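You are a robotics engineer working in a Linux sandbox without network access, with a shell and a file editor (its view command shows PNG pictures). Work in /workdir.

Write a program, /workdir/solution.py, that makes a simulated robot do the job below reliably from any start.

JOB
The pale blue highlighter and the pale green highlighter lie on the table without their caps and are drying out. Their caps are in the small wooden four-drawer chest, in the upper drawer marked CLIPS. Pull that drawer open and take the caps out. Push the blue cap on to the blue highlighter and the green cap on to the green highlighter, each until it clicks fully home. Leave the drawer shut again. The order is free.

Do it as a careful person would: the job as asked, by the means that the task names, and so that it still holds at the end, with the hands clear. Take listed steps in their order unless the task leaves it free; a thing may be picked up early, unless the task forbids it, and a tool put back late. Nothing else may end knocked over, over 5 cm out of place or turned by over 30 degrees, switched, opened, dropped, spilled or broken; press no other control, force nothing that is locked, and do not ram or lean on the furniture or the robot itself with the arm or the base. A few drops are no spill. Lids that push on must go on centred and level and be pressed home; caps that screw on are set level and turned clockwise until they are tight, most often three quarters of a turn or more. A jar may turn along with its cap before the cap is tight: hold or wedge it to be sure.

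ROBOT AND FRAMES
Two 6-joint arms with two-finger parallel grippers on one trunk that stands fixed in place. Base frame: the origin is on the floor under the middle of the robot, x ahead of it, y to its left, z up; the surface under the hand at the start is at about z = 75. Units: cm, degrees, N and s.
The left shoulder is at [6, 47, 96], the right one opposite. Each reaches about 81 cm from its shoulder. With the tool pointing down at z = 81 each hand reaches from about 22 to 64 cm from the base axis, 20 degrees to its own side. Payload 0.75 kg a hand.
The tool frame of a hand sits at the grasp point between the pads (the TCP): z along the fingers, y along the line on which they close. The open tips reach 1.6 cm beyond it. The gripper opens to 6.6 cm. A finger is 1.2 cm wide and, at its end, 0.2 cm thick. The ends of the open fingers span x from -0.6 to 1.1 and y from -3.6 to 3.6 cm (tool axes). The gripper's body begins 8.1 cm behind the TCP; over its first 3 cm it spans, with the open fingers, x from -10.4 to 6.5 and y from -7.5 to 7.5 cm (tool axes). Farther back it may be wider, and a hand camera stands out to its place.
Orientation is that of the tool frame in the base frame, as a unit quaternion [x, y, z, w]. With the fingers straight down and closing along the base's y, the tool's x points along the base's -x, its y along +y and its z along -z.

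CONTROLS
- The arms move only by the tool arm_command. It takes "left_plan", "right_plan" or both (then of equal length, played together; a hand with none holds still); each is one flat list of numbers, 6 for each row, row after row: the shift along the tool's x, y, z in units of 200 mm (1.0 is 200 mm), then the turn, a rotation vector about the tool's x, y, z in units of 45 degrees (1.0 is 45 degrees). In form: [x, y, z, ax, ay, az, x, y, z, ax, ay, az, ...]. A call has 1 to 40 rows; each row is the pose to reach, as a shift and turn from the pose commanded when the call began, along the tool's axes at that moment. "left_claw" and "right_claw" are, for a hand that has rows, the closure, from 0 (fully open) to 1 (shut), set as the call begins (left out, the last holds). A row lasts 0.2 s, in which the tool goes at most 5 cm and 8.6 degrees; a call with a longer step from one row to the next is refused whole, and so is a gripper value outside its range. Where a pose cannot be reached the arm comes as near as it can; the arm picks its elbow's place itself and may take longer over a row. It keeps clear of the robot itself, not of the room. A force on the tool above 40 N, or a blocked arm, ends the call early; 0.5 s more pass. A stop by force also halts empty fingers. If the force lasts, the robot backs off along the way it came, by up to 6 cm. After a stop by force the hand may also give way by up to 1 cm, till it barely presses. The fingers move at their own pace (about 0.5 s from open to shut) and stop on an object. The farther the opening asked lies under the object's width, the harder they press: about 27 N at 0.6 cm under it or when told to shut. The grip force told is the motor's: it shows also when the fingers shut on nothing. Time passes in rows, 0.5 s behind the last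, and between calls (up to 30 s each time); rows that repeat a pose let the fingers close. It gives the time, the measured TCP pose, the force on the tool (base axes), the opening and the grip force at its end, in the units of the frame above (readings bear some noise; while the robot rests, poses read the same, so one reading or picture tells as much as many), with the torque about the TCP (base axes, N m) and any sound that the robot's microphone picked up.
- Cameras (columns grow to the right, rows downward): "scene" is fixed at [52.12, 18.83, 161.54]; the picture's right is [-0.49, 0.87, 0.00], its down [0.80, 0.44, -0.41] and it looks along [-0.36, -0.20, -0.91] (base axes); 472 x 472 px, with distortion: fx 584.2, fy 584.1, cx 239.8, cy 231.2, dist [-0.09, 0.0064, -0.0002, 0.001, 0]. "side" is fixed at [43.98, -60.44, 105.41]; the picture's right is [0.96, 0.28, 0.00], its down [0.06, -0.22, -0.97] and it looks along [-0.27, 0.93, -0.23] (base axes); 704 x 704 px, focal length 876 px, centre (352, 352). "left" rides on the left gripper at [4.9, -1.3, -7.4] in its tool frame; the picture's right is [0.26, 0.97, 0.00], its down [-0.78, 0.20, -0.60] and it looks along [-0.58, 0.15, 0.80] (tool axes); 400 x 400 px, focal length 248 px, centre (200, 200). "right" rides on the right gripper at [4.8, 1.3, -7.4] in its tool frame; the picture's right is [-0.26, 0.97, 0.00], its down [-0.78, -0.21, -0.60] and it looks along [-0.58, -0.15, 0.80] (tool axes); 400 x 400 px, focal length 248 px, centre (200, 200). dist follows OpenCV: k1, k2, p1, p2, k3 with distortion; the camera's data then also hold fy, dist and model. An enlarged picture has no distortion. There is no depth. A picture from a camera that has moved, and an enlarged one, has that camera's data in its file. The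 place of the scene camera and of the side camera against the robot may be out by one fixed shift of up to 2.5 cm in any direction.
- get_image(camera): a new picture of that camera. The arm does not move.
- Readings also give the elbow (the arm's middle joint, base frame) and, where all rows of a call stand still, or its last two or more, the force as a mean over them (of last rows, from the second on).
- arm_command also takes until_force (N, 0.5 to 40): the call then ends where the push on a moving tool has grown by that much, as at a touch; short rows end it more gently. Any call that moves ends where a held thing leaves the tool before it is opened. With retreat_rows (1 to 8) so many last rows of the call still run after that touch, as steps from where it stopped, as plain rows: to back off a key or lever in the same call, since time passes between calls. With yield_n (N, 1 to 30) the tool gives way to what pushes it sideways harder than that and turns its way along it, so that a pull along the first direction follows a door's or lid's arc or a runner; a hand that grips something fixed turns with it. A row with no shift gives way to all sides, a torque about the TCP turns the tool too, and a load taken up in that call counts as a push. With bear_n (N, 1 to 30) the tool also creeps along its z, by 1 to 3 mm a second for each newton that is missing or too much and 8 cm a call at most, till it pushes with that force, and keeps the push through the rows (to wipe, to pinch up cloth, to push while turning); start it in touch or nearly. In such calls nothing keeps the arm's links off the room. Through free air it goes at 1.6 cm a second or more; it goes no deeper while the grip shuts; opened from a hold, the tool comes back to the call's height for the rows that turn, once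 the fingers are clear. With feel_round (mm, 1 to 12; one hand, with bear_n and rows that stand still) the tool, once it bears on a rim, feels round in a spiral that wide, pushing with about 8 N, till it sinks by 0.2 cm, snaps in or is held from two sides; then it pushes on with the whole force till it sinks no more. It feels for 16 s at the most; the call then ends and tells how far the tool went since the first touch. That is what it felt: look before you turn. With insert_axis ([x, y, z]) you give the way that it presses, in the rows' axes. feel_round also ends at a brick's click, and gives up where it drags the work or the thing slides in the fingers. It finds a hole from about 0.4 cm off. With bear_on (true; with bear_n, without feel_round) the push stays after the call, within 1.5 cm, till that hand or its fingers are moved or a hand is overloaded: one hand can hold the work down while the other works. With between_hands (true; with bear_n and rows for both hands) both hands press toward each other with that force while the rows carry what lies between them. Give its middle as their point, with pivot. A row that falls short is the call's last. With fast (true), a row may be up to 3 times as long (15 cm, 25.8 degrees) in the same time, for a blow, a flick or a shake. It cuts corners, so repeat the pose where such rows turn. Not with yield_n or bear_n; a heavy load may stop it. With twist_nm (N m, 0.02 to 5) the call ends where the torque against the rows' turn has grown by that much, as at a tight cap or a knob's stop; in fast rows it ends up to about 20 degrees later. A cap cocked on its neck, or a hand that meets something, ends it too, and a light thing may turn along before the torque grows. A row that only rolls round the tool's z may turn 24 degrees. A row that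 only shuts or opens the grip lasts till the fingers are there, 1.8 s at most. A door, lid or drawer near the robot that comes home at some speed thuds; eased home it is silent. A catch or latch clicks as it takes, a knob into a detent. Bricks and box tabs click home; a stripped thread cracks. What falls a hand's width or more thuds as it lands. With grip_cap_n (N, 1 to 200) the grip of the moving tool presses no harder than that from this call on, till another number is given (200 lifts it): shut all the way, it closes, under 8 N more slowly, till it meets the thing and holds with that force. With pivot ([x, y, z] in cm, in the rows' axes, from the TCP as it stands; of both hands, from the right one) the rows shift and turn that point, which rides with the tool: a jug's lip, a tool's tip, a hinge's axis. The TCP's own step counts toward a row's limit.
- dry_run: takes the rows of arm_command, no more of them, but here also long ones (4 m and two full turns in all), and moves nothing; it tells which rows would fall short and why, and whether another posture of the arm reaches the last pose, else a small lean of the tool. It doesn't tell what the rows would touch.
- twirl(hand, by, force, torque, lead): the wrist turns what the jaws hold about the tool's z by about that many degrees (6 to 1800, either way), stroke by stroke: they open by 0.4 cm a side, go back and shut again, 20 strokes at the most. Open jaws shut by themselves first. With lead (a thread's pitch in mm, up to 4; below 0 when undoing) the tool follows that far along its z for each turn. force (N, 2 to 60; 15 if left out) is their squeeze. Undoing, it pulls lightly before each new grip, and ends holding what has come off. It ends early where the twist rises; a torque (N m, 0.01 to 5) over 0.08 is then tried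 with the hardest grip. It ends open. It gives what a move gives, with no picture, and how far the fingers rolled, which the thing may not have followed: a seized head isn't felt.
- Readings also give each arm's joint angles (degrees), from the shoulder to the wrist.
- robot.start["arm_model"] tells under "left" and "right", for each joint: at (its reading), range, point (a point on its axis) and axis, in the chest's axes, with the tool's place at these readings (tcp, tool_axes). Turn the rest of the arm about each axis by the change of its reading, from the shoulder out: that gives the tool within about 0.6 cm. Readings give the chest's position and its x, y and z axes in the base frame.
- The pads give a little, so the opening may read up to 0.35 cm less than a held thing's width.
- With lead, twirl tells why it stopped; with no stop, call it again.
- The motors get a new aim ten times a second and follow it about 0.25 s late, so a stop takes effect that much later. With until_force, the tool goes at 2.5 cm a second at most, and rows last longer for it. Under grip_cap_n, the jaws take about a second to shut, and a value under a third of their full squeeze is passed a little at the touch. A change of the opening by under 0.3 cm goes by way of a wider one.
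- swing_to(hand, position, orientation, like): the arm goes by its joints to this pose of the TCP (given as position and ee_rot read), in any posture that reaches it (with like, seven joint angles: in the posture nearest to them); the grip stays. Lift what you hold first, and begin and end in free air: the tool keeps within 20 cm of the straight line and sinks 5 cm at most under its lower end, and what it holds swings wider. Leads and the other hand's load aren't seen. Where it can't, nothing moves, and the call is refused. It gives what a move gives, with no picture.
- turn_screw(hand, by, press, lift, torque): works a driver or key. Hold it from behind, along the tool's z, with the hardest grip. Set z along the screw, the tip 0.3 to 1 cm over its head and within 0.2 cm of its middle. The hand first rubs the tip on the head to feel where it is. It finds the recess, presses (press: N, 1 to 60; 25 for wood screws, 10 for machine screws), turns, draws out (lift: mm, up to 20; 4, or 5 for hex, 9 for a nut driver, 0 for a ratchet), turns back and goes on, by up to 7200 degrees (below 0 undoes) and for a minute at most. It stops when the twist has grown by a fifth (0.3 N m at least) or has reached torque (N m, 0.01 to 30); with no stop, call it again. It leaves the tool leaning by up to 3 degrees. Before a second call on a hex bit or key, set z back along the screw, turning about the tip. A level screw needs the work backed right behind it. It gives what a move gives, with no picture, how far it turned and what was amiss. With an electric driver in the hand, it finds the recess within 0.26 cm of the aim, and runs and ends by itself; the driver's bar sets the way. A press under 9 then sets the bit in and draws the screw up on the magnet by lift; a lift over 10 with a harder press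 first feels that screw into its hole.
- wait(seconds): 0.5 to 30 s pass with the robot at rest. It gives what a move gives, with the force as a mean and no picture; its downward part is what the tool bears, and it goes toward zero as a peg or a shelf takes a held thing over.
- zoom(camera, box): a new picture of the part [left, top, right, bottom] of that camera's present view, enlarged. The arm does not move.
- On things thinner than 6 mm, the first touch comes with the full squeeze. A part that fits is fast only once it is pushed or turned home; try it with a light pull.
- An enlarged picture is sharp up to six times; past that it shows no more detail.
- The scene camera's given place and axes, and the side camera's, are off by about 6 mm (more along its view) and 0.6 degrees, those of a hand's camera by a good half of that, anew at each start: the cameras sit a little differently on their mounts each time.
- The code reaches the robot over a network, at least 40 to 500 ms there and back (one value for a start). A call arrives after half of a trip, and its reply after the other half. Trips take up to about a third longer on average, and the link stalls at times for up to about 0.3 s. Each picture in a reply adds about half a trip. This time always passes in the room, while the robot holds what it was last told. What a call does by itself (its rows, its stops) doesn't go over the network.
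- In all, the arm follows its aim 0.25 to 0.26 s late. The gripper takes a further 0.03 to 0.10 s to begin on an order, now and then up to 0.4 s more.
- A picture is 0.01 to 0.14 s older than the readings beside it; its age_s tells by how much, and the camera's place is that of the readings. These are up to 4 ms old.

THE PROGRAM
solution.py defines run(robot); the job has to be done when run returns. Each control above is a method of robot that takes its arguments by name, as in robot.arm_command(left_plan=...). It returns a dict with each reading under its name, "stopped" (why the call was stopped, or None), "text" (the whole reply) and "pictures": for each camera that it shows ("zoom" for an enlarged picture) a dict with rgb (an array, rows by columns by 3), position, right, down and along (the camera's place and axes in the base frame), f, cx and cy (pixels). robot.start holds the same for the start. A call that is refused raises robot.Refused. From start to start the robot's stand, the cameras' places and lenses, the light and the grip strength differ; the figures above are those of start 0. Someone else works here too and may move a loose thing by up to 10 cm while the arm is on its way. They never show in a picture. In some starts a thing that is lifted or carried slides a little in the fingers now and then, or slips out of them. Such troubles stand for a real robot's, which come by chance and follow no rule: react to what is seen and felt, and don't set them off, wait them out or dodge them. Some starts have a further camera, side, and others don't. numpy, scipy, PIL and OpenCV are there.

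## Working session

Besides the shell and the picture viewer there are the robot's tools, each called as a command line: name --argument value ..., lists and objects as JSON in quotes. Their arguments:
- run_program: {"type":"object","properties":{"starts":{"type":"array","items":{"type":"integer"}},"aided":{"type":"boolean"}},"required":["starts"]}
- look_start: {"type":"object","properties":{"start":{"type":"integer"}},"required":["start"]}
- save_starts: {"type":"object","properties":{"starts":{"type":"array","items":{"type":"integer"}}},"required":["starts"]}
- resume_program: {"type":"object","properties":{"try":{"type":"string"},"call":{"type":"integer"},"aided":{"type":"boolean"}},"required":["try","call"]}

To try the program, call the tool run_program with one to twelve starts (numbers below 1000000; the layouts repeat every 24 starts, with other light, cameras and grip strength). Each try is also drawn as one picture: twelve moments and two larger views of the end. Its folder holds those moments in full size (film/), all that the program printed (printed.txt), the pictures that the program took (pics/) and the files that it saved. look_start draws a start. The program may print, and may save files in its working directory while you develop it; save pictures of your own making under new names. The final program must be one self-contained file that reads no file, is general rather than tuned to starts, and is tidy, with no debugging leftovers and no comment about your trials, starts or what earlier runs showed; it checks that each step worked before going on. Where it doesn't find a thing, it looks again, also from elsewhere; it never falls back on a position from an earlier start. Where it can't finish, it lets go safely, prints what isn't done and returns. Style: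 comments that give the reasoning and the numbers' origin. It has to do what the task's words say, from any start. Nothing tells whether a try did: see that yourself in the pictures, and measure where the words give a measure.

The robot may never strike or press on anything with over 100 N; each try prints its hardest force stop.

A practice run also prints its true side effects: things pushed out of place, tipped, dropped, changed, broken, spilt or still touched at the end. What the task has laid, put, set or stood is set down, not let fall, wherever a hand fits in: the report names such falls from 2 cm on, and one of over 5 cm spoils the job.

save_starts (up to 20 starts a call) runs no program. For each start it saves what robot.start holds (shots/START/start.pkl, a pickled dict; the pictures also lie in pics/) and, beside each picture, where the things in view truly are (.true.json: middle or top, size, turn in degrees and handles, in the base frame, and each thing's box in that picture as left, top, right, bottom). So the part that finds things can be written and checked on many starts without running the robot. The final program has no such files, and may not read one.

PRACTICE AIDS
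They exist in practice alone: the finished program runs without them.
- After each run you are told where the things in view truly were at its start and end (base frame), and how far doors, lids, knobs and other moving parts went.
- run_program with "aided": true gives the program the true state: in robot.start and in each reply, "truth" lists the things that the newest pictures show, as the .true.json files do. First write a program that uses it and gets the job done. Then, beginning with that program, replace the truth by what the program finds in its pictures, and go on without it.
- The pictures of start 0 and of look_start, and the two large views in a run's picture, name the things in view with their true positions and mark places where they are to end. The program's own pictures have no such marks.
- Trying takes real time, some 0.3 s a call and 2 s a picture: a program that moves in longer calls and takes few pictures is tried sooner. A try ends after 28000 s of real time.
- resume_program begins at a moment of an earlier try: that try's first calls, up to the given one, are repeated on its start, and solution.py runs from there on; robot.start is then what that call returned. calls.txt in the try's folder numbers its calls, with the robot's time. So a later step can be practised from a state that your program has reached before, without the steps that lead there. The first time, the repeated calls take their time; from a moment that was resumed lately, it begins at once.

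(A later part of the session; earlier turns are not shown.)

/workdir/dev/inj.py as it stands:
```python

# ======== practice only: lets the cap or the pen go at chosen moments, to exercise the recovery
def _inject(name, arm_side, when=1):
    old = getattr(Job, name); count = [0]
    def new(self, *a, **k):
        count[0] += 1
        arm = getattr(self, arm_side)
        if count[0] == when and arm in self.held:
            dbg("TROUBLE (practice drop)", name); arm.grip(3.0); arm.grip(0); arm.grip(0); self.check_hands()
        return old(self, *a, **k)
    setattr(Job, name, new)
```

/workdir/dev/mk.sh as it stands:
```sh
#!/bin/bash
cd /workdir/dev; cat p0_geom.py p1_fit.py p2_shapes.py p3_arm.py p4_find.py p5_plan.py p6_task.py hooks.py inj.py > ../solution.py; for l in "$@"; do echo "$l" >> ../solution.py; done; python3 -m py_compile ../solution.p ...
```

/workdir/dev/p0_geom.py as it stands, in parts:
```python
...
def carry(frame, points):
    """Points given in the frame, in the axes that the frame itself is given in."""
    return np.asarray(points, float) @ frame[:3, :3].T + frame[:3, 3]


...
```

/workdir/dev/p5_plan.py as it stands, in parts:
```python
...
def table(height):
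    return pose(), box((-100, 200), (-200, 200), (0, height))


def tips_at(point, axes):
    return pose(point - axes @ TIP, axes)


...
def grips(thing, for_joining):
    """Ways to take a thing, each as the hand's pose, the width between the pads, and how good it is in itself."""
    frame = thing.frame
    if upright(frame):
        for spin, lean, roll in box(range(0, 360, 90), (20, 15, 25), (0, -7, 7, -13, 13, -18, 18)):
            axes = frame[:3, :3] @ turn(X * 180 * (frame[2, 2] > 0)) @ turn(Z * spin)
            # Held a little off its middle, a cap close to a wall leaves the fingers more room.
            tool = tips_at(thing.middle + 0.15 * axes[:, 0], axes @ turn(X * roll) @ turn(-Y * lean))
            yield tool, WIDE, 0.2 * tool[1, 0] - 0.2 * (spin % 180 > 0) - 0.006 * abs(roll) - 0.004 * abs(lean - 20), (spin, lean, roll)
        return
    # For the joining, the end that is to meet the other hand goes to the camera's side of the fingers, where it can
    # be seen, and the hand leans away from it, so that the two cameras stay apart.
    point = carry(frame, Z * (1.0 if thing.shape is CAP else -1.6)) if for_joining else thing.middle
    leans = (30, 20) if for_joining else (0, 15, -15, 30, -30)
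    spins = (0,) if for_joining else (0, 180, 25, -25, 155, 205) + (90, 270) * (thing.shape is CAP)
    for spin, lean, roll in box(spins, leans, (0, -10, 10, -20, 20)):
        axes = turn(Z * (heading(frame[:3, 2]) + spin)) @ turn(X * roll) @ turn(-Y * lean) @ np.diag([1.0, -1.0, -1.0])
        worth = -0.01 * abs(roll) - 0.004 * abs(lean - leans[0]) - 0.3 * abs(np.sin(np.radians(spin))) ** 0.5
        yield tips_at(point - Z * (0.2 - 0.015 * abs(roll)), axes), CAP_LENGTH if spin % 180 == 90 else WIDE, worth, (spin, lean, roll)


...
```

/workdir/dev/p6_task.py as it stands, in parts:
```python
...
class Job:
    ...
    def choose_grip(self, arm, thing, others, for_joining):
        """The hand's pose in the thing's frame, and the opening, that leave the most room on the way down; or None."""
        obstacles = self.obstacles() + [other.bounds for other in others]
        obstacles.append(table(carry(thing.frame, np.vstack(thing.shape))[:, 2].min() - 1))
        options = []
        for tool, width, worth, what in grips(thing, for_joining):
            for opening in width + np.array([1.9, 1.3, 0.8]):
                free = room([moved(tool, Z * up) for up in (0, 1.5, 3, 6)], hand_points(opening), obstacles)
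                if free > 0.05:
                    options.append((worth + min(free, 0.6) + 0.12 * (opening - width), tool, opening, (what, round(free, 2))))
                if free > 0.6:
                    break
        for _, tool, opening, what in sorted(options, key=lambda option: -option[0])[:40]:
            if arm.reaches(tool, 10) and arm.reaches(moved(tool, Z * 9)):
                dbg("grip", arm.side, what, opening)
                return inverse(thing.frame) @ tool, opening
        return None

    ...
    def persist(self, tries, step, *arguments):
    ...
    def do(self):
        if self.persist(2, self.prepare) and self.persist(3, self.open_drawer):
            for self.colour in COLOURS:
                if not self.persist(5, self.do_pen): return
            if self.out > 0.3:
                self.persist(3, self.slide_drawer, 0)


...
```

View /workdir/pics/m.png

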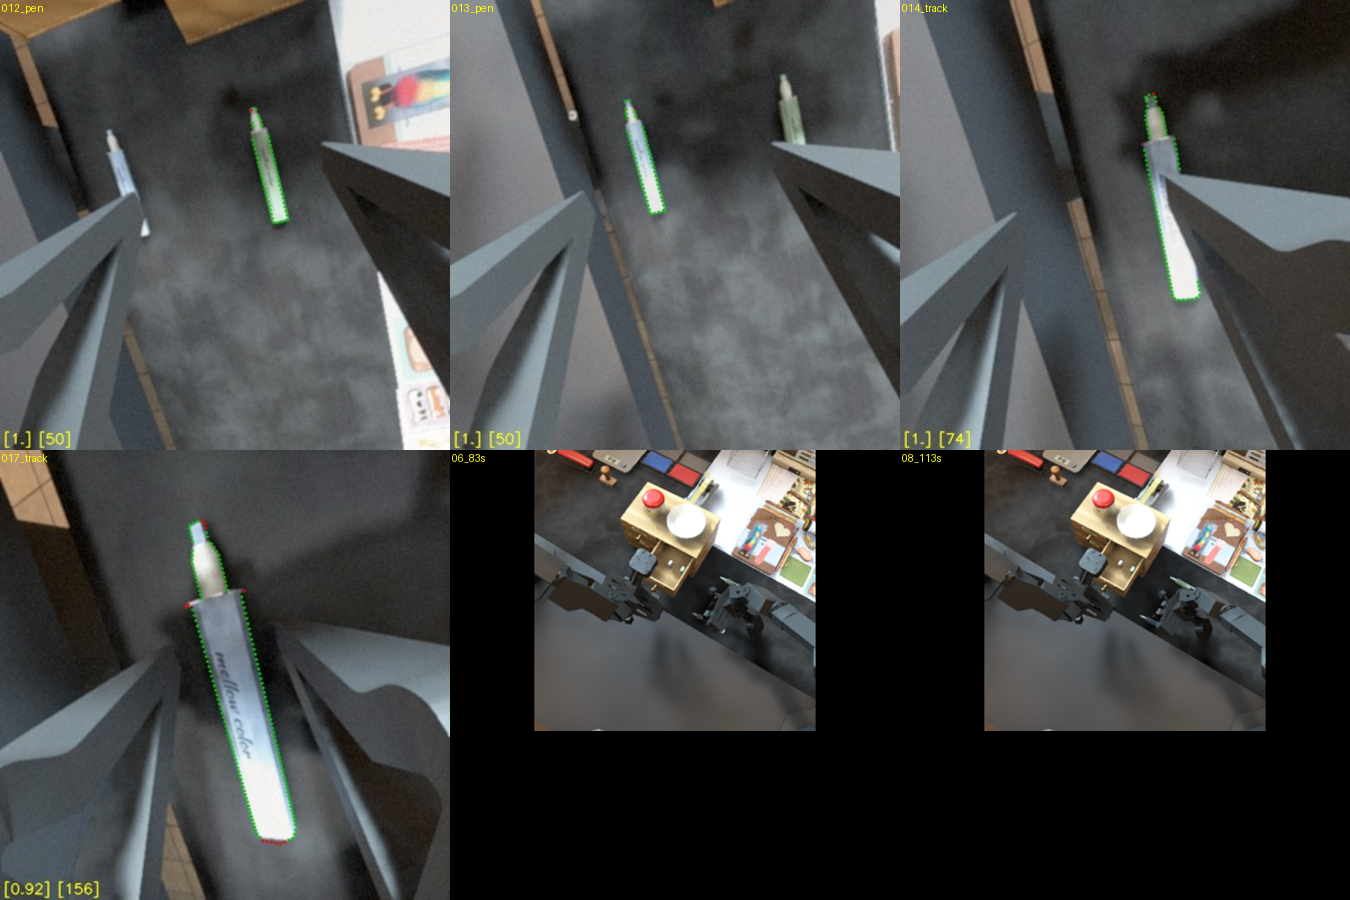

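```bash
cd /workdir; python3 - <<'E'
import re
p='dev/p5_plan.py'; s=open(p).read()
s=s.replace("tips_at(point - Z * (0.2 - 0.015 * abs(roll)), axes)","tips_at(point - Z * 0.3, axes)")
open(p,'w').write(s)
p='dev/p6_task.py'; s=open(p).read()
s=s.replace("obstacles.append(table(carry(thing.frame, np.vstack(thing.shape))[:, 2].min() - 1))",
"obstacles.append(table(carry(thing.frame, np.vstack(thing.shape))[:, 2].min() - 0.65))  # the soft arm may brush it")
s=s.replace("self.persist(5, self.do_pen)","self.persist(8, self.do_pen)")
open(p,'w').write(s)
E
dev/mk.sh
```

```text
1538 ../solution.py
```

run_program --starts '[1,5,6,7,8,9,10,11]' --aided true

```text
start 1: the program ran to its end; ended at 398 s after 295 calls; force stops 1, the hardest at 40 N; side effects: timer tipped; highlighter green/cap tipped; timer was pushed out of place; trinket dish was pushed out of place; highlighter green was pushed out of place; eraser was pushed out of place; picture: runs/022_start1/film.png
truly, at the start (base frame, cm): clips drawer middle [39.8, 10.6, 85.0], slid to 0.03 (shut 0.0, open 11.0); highlighter middle [28.0, -9.4, 75.6], turned -90.0 degrees; highlighter middle [38.0, -9.4, 75.6], turned -90.0 degrees; dial middle [41.0, 22.2, 94.8], turned to 0.0 degrees (shut 0.0, open 355.0); timer middle [41.0, 22.2, 91.7], turned -90.0 degrees; tapes drawer middle [39.8, 22.8, 85.0], slid to 0.04 (shut 0.0, open 11.0); trinket dish middle [41.0, 11.7, 91.2], turned -90.0 degrees; desk chest middle [41.0, 16.7, 82.5], turned -90.0 degrees; erasers drawer middle [39.8, 22.8, 77.8], slid to 0.0 (shut 0.0, open 11.0); badges drawer middle [39.8, 10.6, 77.8], slid to 0.0 (shut 0.0, open 11.0); tape dispenser middle [61.0, 16.5, 78.6], turned -4.0 degrees; zebra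 bookmark middle [53.3, -12.2, 76.5], turned -90.0 degrees; rubber stamp middle [50.0, 49.0, 78.9], turned -90.0 degrees; bird bookmark middle [55.2, -6.6, 76.5], turned -90.0 degrees; wrapped craft mat middle [53.1, -23.9, 75.1], turned -91.0 degrees; wrapped notebook middle [57.4, -10.1, 75.8], turned -90.0 degrees
truly, at the end (base frame, cm): clips drawer middle [34.5, -10.5, 91.1], slid to 7.08 (shut 0.0, open 11.0); highlighter middle [28.3, -8.7, 75.6], turned -3.0 degrees; highlighter middle [29.7, -16.1, 88.4], turned -165.0 degrees; highlighter cap middle [36.5, -3.5, 88.5], turned -51.0 degrees; tapes drawer middle [32.2, 3.0, 87.8], slid to -0.0 (shut 0.0, open 11.0); badges drawer middle [38.0, -8.5, 81.9], slid to -0.0 (shut 0.0, open 11.0); desk chest middle [36.2, -1.8, 85.5], turned -51.0 degrees; erasers drawer middle [30.4, 1.1, 81.1], slid to -0.0 (shut 0.0, open 11.0); highlighter cap middle [28.3, -3.4, 75.6], turned 3.0 degrees; zebra bookmark middle [53.3, -12.2, 76.5], turned -90.0 degrees; wrapped craft mat middle [53.1, -23.9, 75.1], turned -91.0 degrees; bird bookmark middle [55.2, -6.6, 76.5], turned -90.0 degrees; glitter pen middle [56.8, -19.2, 75.6], turned 180.0 degrees; wrapped notebook middle [57.4, -10.1, 75.8], turned -90.0 degrees; bear sticky note pack middle [52.6, -33.0, 75.2], turned -90.0 degrees; trinket dish middle [54.3, 1.6, 76.3], turned -41.0 degrees
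truly, parts that move: clips drawer slides from 0 (shut) to 110 (open) mm: 0.3 at the start, -0 to 110 on the way, 70.8 at the end; dial turns from 0 (shut) to 355 (open) degrees: 0 at the start, 0 to 0 on the way, 0 at the end; tapes drawer slides from 0 (shut) to 110 (open) mm: 0.4 at the start, 0 to 0.4 on the way, -0 at the end; erasers drawer slides from 0 (shut) to 110 (open) mm: 0 at the start, 0 to 0 on the way, -0 at the end; badges drawer slides from 0 (shut) to 110 (open) mm: 0 at the start, 0 to 1.5 on the way, -0 at the end
Trying again, since something is in the fingers' way.
Trying again, since something is in the fingers' way.
Trying again, since something is in the fingers' way.
Trying again, since the drawer has not gone all the way.
Trying again, since something is in the fingers' way.
Trying again, since the left camera does not find what the right hand holds.
Trying again, since the left arm was stopped on its way.
Trying again, since the left camera does not find what the right hand holds.

start 5: the program ran to its end; ended at 369 s after 264 calls; force stops 0; side effects: none; picture: runs/022_start5/film.png
truly, at the start (base frame, cm): clips drawer middle [44.7, 15.7, 85.0], slid to 0.03 (shut 0.0, open 11.0); highlighter middle [33.0, -4.3, 75.6], turned -90.0 degrees; highlighter middle [43.0, -4.3, 75.6], turned -90.0 degrees; dial middle [46.0, 27.2, 94.8], turned to 0.0 degrees (shut 0.0, open 355.0); timer middle [46.0, 27.2, 91.7], turned -90.0 degrees; trinket dish middle [46.0, 16.8, 91.2], turned -90.0 degrees; tapes drawer middle [44.7, 27.9, 85.0], slid to 0.04 (shut 0.0, open 11.0); desk chest middle [46.0, 21.7, 82.5], turned -90.0 degrees; erasers drawer middle [44.8, 27.8, 77.8], slid to 0.0 (shut 0.0, open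 11.0); badges drawer middle [44.8, 15.6, 77.8], slid to 0.0 (shut 0.0, open 11.0); zebra bookmark middle [58.3, -7.1, 76.5], turned -90.0 degrees; bird bookmark middle [60.2, -1.5, 76.5], turned -90.0 degrees; wrapped notebook middle [62.4, -5.1, 75.8], turned -90.0 degrees; wrapped craft mat middle [58.1, -18.9, 75.1], turned -91.0 degrees; glitter pen middle [61.8, -14.2, 75.6], turned 180.0 degrees; pencil middle [64.2, -13.2, 75.4], turned -180.0 degrees
truly, at the end (base frame, cm): clips drawer middle [33.7, 16.0, 85.0], slid to 10.93 (shut 0.0, open 11.0); highlighter middle [32.9, -4.3, 75.6], turned 0.0 degrees; highlighter middle [43.0, -4.0, 75.6], turned -1.0 degrees; highlighter cap middle [43.0, 1.3, 75.6], turned 0.0 degrees; trinket dish middle [45.8, 16.9, 91.2], turned -91.0 degrees; highlighter cap middle [32.9, 1.1, 75.6], turned 0.0 degrees; zebra bookmark middle [58.3, -7.1, 76.5], turned -90.0 degrees; timer middle [46.0, 27.3, 91.7], turned -91.0 degrees; dial middle [46.0, 27.3, 94.8], turned to 0.0 degrees (shut 0.0, open 355.0); tapes drawer middle [44.8, 28.0, 85.0], slid to 0.04 (shut 0.0, open 11.0); bird bookmark middle [60.2, -1.5, 76.5], turned -90.0 degrees; badges drawer middle [44.6, 15.8, 77.8], slid to 0.0 (shut 0.0, open 11.0); desk chest middle [45.9, 21.9, 82.5], turned -91.0 degrees; wrapped notebook middle [62.4, -5.1, 75.8], turned -90.0 degrees; erasers drawer middle [44.8, 28.0, 77.8], slid to 0.0 (shut 0.0, open 11.0); wrapped craft mat middle [58.1, -18.9, 75.1], turned -91.0 degrees
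truly, parts that move: clips drawer slides from 0 (shut) to 110 (open) mm: 0.3 at the start, 0.3 to 110 on the way, 109.3 at the end; dial turns from 0 (shut) to 355 (open) degrees: 0 at the start, 0 to 0 on the way, 0 at the end; tapes drawer slides from 0 (shut) to 110 (open) mm: 0.4 at the start, 0.4 to 0.4 on the way, 0.4 at the end; erasers drawer slides from 0 (shut) to 110 (open) mm: 0 at the start, 0 to 0 on the way, 0 at the end; badges drawer slides from 0 (shut) to 110 (open) mm: 0 at the start, 0 to 0 on the way, 0 at the end
Trying again, since the drawer has not gone all the way.
Trying again, since the chest is not where it was.
Trying again, since the chest is not where it was.
Trying again, since the chest is not where it was.

start 6: the program ran to its end; ended at 336 s after 256 calls; force stops 0; side effects: none; picture: runs/022_start6/film.png
truly, at the start (base frame, cm): clips drawer middle [39.8, 10.6, 85.0], slid to 0.03 (shut 0.0, open 11.0); highlighter middle [28.0, -9.4, 75.6], turned -90.0 degrees; highlighter middle [38.0, -9.4, 75.6], turned -90.0 degrees; dial middle [41.0, 22.2, 94.8], turned to 0.0 degrees (shut 0.0, open 355.0); timer middle [41.0, 22.2, 91.7], turned -90.0 degrees; trinket dish middle [41.0, 11.7, 91.2], turned -90.0 degrees; tapes drawer middle [39.8, 22.8, 85.0], slid to 0.04 (shut 0.0, open 11.0); desk chest middle [41.0, 16.7, 82.5], turned -90.0 degrees; erasers drawer middle [39.8, 22.8, 77.8], slid to 0.0 (shut 0.0, open 11.0); badges drawer middle [39.8, 10.6, 77.8], slid to 0.0 (shut 0.0, open 11.0); tape dispenser middle [61.0, 16.5, 78.6], turned -4.0 degrees; rubber stamp middle [50.0, 49.0, 78.9], turned -90.0 degrees; zebra bookmark middle [53.3, -12.2, 76.5], turned -90.0 degrees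; bird bookmark middle [55.2, -6.6, 76.5], turned -90.0 degrees; ink pad middle [70.0, 26.6, 75.8], turned -90.0 degrees; wrapped craft mat middle [53.1, -23.9, 75.1], turned -91.0 degrees
truly, at the end (base frame, cm): clips drawer middle [39.7, 10.6, 85.0], slid to 0.0 (shut 0.0, open 11.0); highlighter middle [28.3, -9.0, 75.6], turned -1.0 degrees; highlighter middle [38.0, -9.3, 75.6], turned -1.0 degrees; trinket dish middle [40.9, 11.8, 91.2], turned -90.0 degrees; timer middle [40.9, 22.2, 91.7], turned -90.0 degrees; dial middle [40.9, 22.2, 94.8], turned to 0.0 degrees (shut 0.0, open 355.0); desk chest middle [40.9, 16.7, 82.5], turned -90.0 degrees; tapes drawer middle [39.7, 22.8, 85.0], slid to 0.02 (shut 0.0, open 11.0); badges drawer middle [39.7, 10.6, 77.8], slid to 0.01 (shut 0.0, open 11.0); erasers drawer middle [39.8, 22.8, 77.8], slid to 0.0 (shut 0.0, open 11.0); highlighter cap middle [28.4, -3.7, 75.6], turned 0.0 degrees; highlighter cap middle [38.0, -3.9, 75.6], turned 0.0 degrees; zebra bookmark middle [53.3, -12.2, 76.5], turned -90.0 degrees; bird bookmark middle [55.2, -6.6, 76.5], turned -90.0 degrees; wrapped craft mat middle [53.1, -23.9, 75.1], turned -91.0 degrees; wrapped notebook middle [57.4, -10.1, 75.8], turned -90.0 degrees
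truly, parts that move: clips drawer slides from 0 (shut) to 110 (open) mm: 0.3 at the start, -0 to 109.9 on the way, 0 at the end; dial turns from 0 (shut) to 355 (open) degrees: 0 at the start, 0 to 0 on the way, 0 at the end; tapes drawer slides from 0 (shut) to 110 (open) mm: 0.4 at the start, 0.2 to 0.4 on the way, 0.2 at the end; erasers drawer slides from 0 (shut) to 110 (open) mm: 0 at the start, 0 to 0 on the way, 0 at the end; badges drawer slides from 0 (shut) to 110 (open) mm: 0 at the start, 0 to 0.1 on the way, 0.1 at the end

start 7: the program ran to its end; ended at 400 s after 290 calls; force stops 0; side effects: none; picture: runs/022_start7/film.png
truly, at the start (base frame, cm): clips drawer middle [49.8, 10.6, 85.0], slid to 0.03 (shut 0.0, open 11.0); highlighter middle [38.0, -9.4, 75.6], turned -90.0 degrees; highlighter middle [48.0, -9.4, 75.6], turned -90.0 degrees; dial middle [51.0, 22.2, 94.8], turned to 0.0 degrees (shut 0.0, open 355.0); timer middle [51.0, 22.2, 91.7], turned -90.0 degrees; trinket dish middle [51.0, 11.7, 91.2], turned -90.0 degrees; tapes drawer middle [49.8, 22.8, 85.0], slid to 0.04 (shut 0.0, open 11.0); desk chest middle [51.0, 16.7, 82.5], turned -90.0 degrees; erasers drawer middle [49.8, 22.8, 77.8], slid to 0.0 (shut 0.0, open 11.0); badges drawer middle [49.8, 10.6, 77.8], slid to 0.0 (shut 0.0, open 11.0); zebra bookmark middle [63.3, -12.2, 76.5], turned -90.0 degrees; bird bookmark middle [65.2, -6.6, 76.5], turned -90.0 degrees; tape dispenser middle [71.0, 16.5, 78.6], turned -4.0 degrees; wrapped craft mat middle [63.1, -23.9, 75.1], turned -91.0 degrees; wrapped notebook middle [67.4, -10.1, 75.8], turned -90.0 degrees; glitter pen middle [66.8, -19.2, 75.6], turned 180.0 degrees
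truly, at the end (base frame, cm): clips drawer middle [49.7, 10.7, 85.0], slid to 0.0 (shut 0.0, open 11.0); highlighter middle [38.3, -9.0, 75.6], turned -178.0 degrees; highlighter middle [48.6, -8.8, 75.6], turned -179.0 degrees; trinket dish middle [50.9, 11.8, 91.2], turned -90.0 degrees; timer middle [51.0, 22.3, 91.7], turned -90.0 degrees; dial middle [51.0, 22.3, 94.8], turned to 0.0 degrees (shut 0.0, open 355.0); desk chest middle [50.9, 16.8, 82.5], turned -90.0 degrees; tapes drawer middle [49.8, 22.9, 85.0], slid to 0.03 (shut 0.0, open 11.0); badges drawer middle [49.7, 10.7, 77.8], slid to 0.0 (shut 0.0, open 11.0); highlighter cap middle [38.3, -3.6, 75.6], turned 177.0 degrees; erasers drawer middle [49.8, 22.9, 77.8], slid to 0.0 (shut 0.0, open 11.0); highlighter cap middle [48.6, -3.4, 75.6], turned 178.0 degrees; zebra bookmark middle [63.3, -12.2, 76.5], turned -90.0 degrees; bird bookmark middle [65.2, -6.6, 76.5], turned -90.0 degrees; wrapped craft mat middle [63.1, -23.9, 75.1], turned -91.0 degrees; glitter pen middle [66.8, -19.2, 75.6], turned 180.0 degrees
truly, parts that move: clips drawer slides from 0 (shut) to 110 (open) mm: 0.3 at the start, -0 to 109.6 on the way, 0 at the end; dial turns from 0 (shut) to 355 (open) degrees: 0 at the start, 0 to 0 on the way, 0 at the end; tapes drawer slides from 0 (shut) to 110 (open) mm: 0.4 at the start, 0.3 to 0.4 on the way, 0.3 at the end; erasers drawer slides from 0 (shut) to 110 (open) mm: 0 at the start, 0 to 0 on the way, 0 at the end; badges drawer slides from 0 (shut) to 110 (open) mm: 0 at the start, 0 to 0 on the way, 0 at the end

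start 8: the program ran to its end; ended at 784 s after 718 calls; force stops 0; side effects: highlighter blue/cap tipped; highlighter blue was pushed out of place; highlighter blue is still touched; highlighter blue/cap is still touched; picture: runs/022_start8/film.png
truly, at the start (base frame, cm): clips drawer middle [44.8, 5.6, 85.0], slid to 0.03 (shut 0.0, open 11.0); highlighter middle [33.0, -14.4, 75.6], turned -90.0 degrees; highlighter middle [43.0, -14.4, 75.6], turned -90.0 degrees; dial middle [46.0, 17.2, 94.8], turned to 0.0 degrees (shut 0.0, open 355.0); timer middle [46.0, 17.2, 91.7], turned -90.0 degrees; trinket dish middle [46.0, 6.7, 91.2], turned -90.0 degrees; tapes drawer middle [44.7, 17.8, 85.0], slid to 0.04 (shut 0.0, open 11.0); desk chest middle [46.0, 11.7, 82.5], turned -90.0 degrees; wrapped craft mat middle [58.1, -28.9, 75.1], turned -91.0 degrees; zebra bookmark middle [58.3, -17.2, 76.5], turned -90.0 degrees; erasers drawer middle [44.8, 17.8, 77.8], slid to 0.0 (shut 0.0, open 11.0); badges drawer middle [44.8, 5.6, 77.8], slid to 0.0 (shut 0.0, open 11.0); glitter pen middle [61.8, -24.2, 75.6], turned 180.0 degrees; bear sticky note pack middle [57.6, -38.0, 75.2], turned -90.0 degrees; pencil middle [64.2, -23.2, 75.4], turned -180.0 degrees; glue tape roller middle [64.8, -28.3, 75.7], turned -90.0 degrees
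truly, at the end (base frame, cm): clips drawer middle [33.9, 5.7, 85.0], slid to 10.86 (shut 0.0, open 11.0); highlighter middle [31.7, -14.3, 86.3], turned -79.0 degrees; highlighter middle [43.0, -14.4, 75.6], turned -90.0 degrees; highlighter cap middle [28.7, -1.7, 92.4], turned 104.0 degrees; highlighter cap middle [35.1, 1.6, 85.0], turned -90.0 degrees; trinket dish middle [45.9, 6.8, 91.2], turned -90.0 degrees; badges drawer middle [44.7, 5.7, 77.8], slid to 0.01 (shut 0.0, open 11.0); desk chest middle [45.9, 11.8, 82.5], turned -90.0 degrees; dial middle [46.0, 17.3, 94.8], turned to 0.0 degrees (shut 0.0, open 355.0); timer middle [46.0, 17.3, 91.7], turned -90.0 degrees; tapes drawer middle [44.8, 17.9, 85.0], slid to 0.04 (shut 0.0, open 11.0); erasers drawer middle [44.8, 17.9, 77.8], slid to 0.0 (shut 0.0, open 11.0); zebra bookmark middle [58.3, -17.2, 76.5], turned -90.0 degrees; bird bookmark middle [60.2, -11.6, 76.5], turned -90.0 degrees; wrapped craft mat middle [58.1, -28.9, 75.1], turned -91.0 degrees; wrapped notebook middle [62.4, -15.1, 75.8], turned -90.0 degrees
truly, parts that move: clips drawer slides from 0 (shut) to 110 (open) mm: 0.3 at the start, -0 to 108.6 on the way, 108.6 at the end; dial turns from 0 (shut) to 355 (open) degrees: 0 at the start, 0 to 0 on the way, 0 at the end; tapes drawer slides from 0 (shut) to 110 (open) mm: 0.4 at the start, 0.4 to 0.4 on the way, 0.4 at the end; erasers drawer slides from 0 (shut) to 110 (open) mm: 0 at the start, 0 to 0 on the way, 0 at the end; badges drawer slides from 0 (shut) to 110 (open) mm: 0 at the start, 0 to 0.1 on the way, 0.1 at the end
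Trying again, since the nib does not go into the cap.
Trying again, since the nib does not go into the cap.
Trying again, since the nib does not go into the cap.
Trying again, since the nib does not go into the cap.
Trying again, since the nib does not go into the cap.
Trying again, since the nib does not go into the cap.
Trying again, since the nib does not go into the cap.
Trying again, since the nib does not go into the cap.

start 9: the program ran to its end; ended at 389 s after 292 calls; force stops 0; side effects: none; picture: runs/022_start9/film.png
truly, at the start (base frame, cm): clips drawer middle [44.8, 10.6, 85.0], slid to 0.03 (shut 0.0, open 11.0); highlighter middle [33.0, -9.4, 75.6], turned -90.0 degrees; highlighter middle [43.0, -9.4, 75.6], turned -90.0 degrees; dial middle [46.0, 22.2, 94.8], turned to 0.0 degrees (shut 0.0, open 355.0); timer middle [46.0, 22.2, 91.7], turned -90.0 degrees; trinket dish middle [46.0, 11.7, 91.2], turned -90.0 degrees; tapes drawer middle [44.8, 22.8, 85.0], slid to 0.04 (shut 0.0, open 11.0); desk chest middle [46.0, 16.7, 82.5], turned -90.0 degrees; erasers drawer middle [44.8, 22.8, 77.8], slid to 0.0 (shut 0.0, open 11.0); badges drawer middle [44.8, 10.6, 77.8], slid to 0.0 (shut 0.0, open 11.0); tape dispenser middle [66.0, 16.5, 78.6], turned -4.0 degrees; letter scale tare button middle [62.9, 47.5, 76.9], slid to -0.0 (shut 0.0, open 0.2); bird bookmark middle [60.2, -6.6, 76.5], turned -90.0 degrees; zebra bookmark middle [58.3, -12.2, 76.5], turned -90.0 degrees; ink pad middle [75.0, 26.6, 75.8], turned -90.0 degrees
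truly, at the end (base frame, cm): clips drawer middle [44.8, 10.6, 85.0], slid to 0.0 (shut 0.0, open 11.0); highlighter middle [33.3, -9.0, 75.6], turned -1.0 degrees; highlighter middle [43.0, -9.2, 75.6], turned 0.0 degrees; trinket dish middle [46.0, 11.7, 91.2], turned -89.0 degrees; timer middle [45.8, 22.1, 91.7], turned -89.0 degrees; dial middle [45.8, 22.1, 94.8], turned to 0.0 degrees (shut 0.0, open 355.0); desk chest middle [45.9, 16.7, 82.5], turned -89.0 degrees; tapes drawer middle [44.6, 22.8, 85.0], slid to 0.04 (shut 0.0, open 11.0); badges drawer middle [44.8, 10.6, 77.8], slid to 0.01 (shut 0.0, open 11.0); erasers drawer middle [44.7, 22.8, 77.8], slid to 0.0 (shut 0.0, open 11.0); highlighter cap middle [33.4, -3.6, 75.6], turned 0.0 degrees; highlighter cap middle [43.0, -3.8, 75.6], turned 0.0 degrees; zebra bookmark middle [58.3, -12.2, 76.5], turned -90.0 degrees; bird bookmark middle [60.2, -6.6, 76.5], turned -90.0 degrees; wrapped craft mat middle [58.1, -23.9, 75.1], turned -91.0 degrees; wrapped notebook middle [62.4, -10.1, 75.8], turned -90.0 degrees
truly, parts that move: clips drawer slides from 0 (shut) to 110 (open) mm: 0.3 at the start, -0 to 109.8 on the way, 0 at the end; dial turns from 0 (shut) to 355 (open) degrees: 0 at the start, 0 to 0 on the way, 0 at the end; tapes drawer slides from 0 (shut) to 110 (open) mm: 0.4 at the start, 0.4 to 0.4 on the way, 0.4 at the end; erasers drawer slides from 0 (shut) to 110 (open) mm: 0 at the start, 0 to 0 on the way, 0 at the end; badges drawer slides from 0 (shut) to 110 (open) mm: 0 at the start, 0 to 0.1 on the way, 0.1 at the end; letter scale tare button slides from 0 (shut) to 2 (open) mm: -0 at the start, -0 to -0 on the way, -0 at the end
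Trying again, since the fingers missed the knob.
Trying again, since the drawer has not gone all the way.
Trying again, since the fingers missed the knob.

start 10: the program ran to its end; ended at 364 s after 279 calls; force stops 1, the hardest at 40 N; side effects: none; picture: runs/022_start10/film.png
truly, at the start (base frame, cm): clips drawer middle [44.8, 15.6, 85.0], slid to 0.03 (shut 0.0, open 11.0); highlighter middle [33.0, -4.4, 75.6], turned -90.0 degrees; highlighter middle [43.0, -4.4, 75.6], turned -90.0 degrees; dial middle [46.0, 27.2, 94.8], turned to 0.0 degrees (shut 0.0, open 355.0); timer middle [46.0, 27.2, 91.7], turned -90.0 degrees; tapes drawer middle [44.8, 27.8, 85.0], slid to 0.04 (shut 0.0, open 11.0); trinket dish middle [46.0, 16.7, 91.2], turned -90.0 degrees; desk chest middle [46.0, 21.7, 82.5], turned -90.0 degrees; erasers drawer middle [44.8, 27.8, 77.8], slid to 0.0 (shut 0.0, open 11.0); badges drawer middle [44.8, 15.6, 77.8], slid to 0.0 (shut 0.0, open 11.0); tape dispenser middle [66.0, 21.5, 78.6], turned -4.0 degrees; rubber stamp middle [55.0, 54.0, 78.9], turned -90.0 degrees; ink pad middle [75.0, 31.6, 75.8], turned -90.0 degrees; ink pad middle [75.0, 43.2, 75.8], turned -90.0 degrees; bird bookmark middle [60.2, -1.6, 76.5], turned -90.0 degrees; zebra bookmark middle [58.3, -7.2, 76.5], turned -90.0 degrees
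truly, at the end (base frame, cm): clips drawer middle [44.8, 15.7, 85.0], slid to 0.0 (shut 0.0, open 11.0); highlighter middle [38.8, -7.3, 75.6], turned -2.0 degrees; highlighter middle [42.8, -4.1, 75.6], turned -180.0 degrees; trinket dish middle [45.9, 16.8, 91.2], turned -90.0 degrees; timer middle [46.0, 27.3, 91.7], turned -90.0 degrees; dial middle [46.0, 27.3, 94.8], turned to 0.0 degrees (shut 0.0, open 355.0); desk chest middle [46.0, 21.8, 82.5], turned -90.0 degrees; tapes drawer middle [44.8, 27.9, 85.0], slid to 0.04 (shut 0.0, open 11.0); badges drawer middle [44.8, 15.7, 77.8], slid to 0.01 (shut 0.0, open 11.0); highlighter cap middle [38.9, -1.9, 75.6], turned -1.0 degrees; erasers drawer middle [44.8, 27.9, 77.8], slid to 0.0 (shut 0.0, open 11.0); highlighter cap middle [42.8, 1.3, 75.6], turned 179.0 degrees; zebra bookmark middle [58.3, -7.2, 76.5], turned -90.0 degrees; bird bookmark middle [60.2, -1.6, 76.5], turned -90.0 degrees; wrapped notebook middle [62.4, -5.1, 75.8], turned -90.0 degrees; wrapped craft mat middle [58.1, -18.9, 75.1], turned -91.0 degrees
truly, parts that move: clips drawer slides from 0 (shut) to 110 (open) mm: 0.3 at the start, -0 to 110 on the way, 0 at the end; dial turns from 0 (shut) to 355 (open) degrees: 0 at the start, 0 to 0 on the way, 0 at the end; tapes drawer slides from 0 (shut) to 110 (open) mm: 0.4 at the start, 0.4 to 0.4 on the way, 0.4 at the end; erasers drawer slides from 0 (shut) to 110 (open) mm: 0 at the start, 0 to 0 on the way, 0 at the end; badges drawer slides from 0 (shut) to 110 (open) mm: 0 at the start, 0 to 0.1 on the way, 0.1 at the end
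Trying again, since it is no longer where it was seen.

start 11: the program ran to its end; ended at 335 s after 256 calls; force stops 0; side effects: none; picture: runs/022_start11/film.png
truly, at the start (base frame, cm): clips drawer middle [39.7, 10.7, 85.0], slid to 0.03 (shut 0.0, open 11.0); highlighter middle [28.0, -9.3, 75.6], turned -90.0 degrees; highlighter middle [38.0, -9.3, 75.6], turned -90.0 degrees; dial middle [41.0, 22.2, 94.8], turned to 0.0 degrees (shut 0.0, open 355.0); timer middle [41.0, 22.2, 91.7], turned -90.0 degrees; trinket dish middle [41.0, 11.8, 91.2], turned -90.0 degrees; tapes drawer middle [39.7, 22.9, 85.0], slid to 0.04 (shut 0.0, open 11.0); desk chest middle [41.0, 16.7, 82.5], turned -90.0 degrees; erasers drawer middle [39.8, 22.8, 77.8], slid to 0.0 (shut 0.0, open 11.0); badges drawer middle [39.8, 10.6, 77.8], slid to 0.0 (shut 0.0, open 11.0); zebra bookmark middle [53.3, -12.1, 76.5], turned -90.0 degrees; bird bookmark middle [55.2, -6.5, 76.5], turned -90.0 degrees; wrapped notebook middle [57.4, -10.1, 75.8], turned -90.0 degrees; wrapped craft mat middle [53.1, -23.9, 75.1], turned -91.0 degrees; glitter pen middle [56.8, -19.2, 75.6], turned 180.0 degrees; pencil middle [59.2, -18.2, 75.4], turned -180.0 degrees
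truly, at the end (base frame, cm): clips drawer middle [39.6, 10.7, 85.0], slid to 0.0 (shut 0.0, open 11.0); highlighter middle [28.0, -9.1, 75.6], turned -1.0 degrees; highlighter middle [38.6, -9.4, 75.6], turned -2.0 degrees; trinket dish middle [40.8, 11.8, 91.2], turned -91.0 degrees; timer middle [40.9, 22.3, 91.7], turned -91.0 degrees; dial middle [40.9, 22.3, 94.8], turned to 0.0 degrees (shut 0.0, open 355.0); desk chest middle [40.8, 16.8, 82.5], turned -91.0 degrees; tapes drawer middle [39.7, 22.9, 85.0], slid to 0.01 (shut 0.0, open 11.0); badges drawer middle [39.6, 10.7, 77.8], slid to 0.02 (shut 0.0, open 11.0); erasers drawer middle [39.7, 22.9, 77.8], slid to 0.0 (shut 0.0, open 11.0); highlighter cap middle [38.7, -4.0, 75.6], turned 0.0 degrees; highlighter cap middle [28.1, -3.8, 75.6], turned 0.0 degrees; zebra bookmark middle [53.3, -12.1, 76.5], turned -90.0 degrees; bird bookmark middle [55.2, -6.5, 76.5], turned -90.0 degrees; wrapped craft mat middle [53.1, -23.9, 75.1], turned -91.0 degrees; wrapped notebook middle [57.4, -10.1, 75.8], turned -90.0 degrees
truly, parts that move: clips drawer slides from 0 (shut) to 110 (open) mm: 0.3 at the start, -0 to 110 on the way, 0 at the end; dial turns from 0 (shut) to 355 (open) degrees: 0 at the start, 0 to 0 on the way, 0 at the end; tapes drawer slides from 0 (shut) to 110 (open) mm: 0.4 at the start, 0.1 to 0.4 on the way, 0.1 at the end; erasers drawer slides from 0 (shut) to 110 (open) mm: 0 at the start, 0 to 0 on the way, 0 at the end; badges drawer slides from 0 (shut) to 110 (open) mm: 0 at the start, 0 to 0.2 on the way, 0.2 at the end
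```

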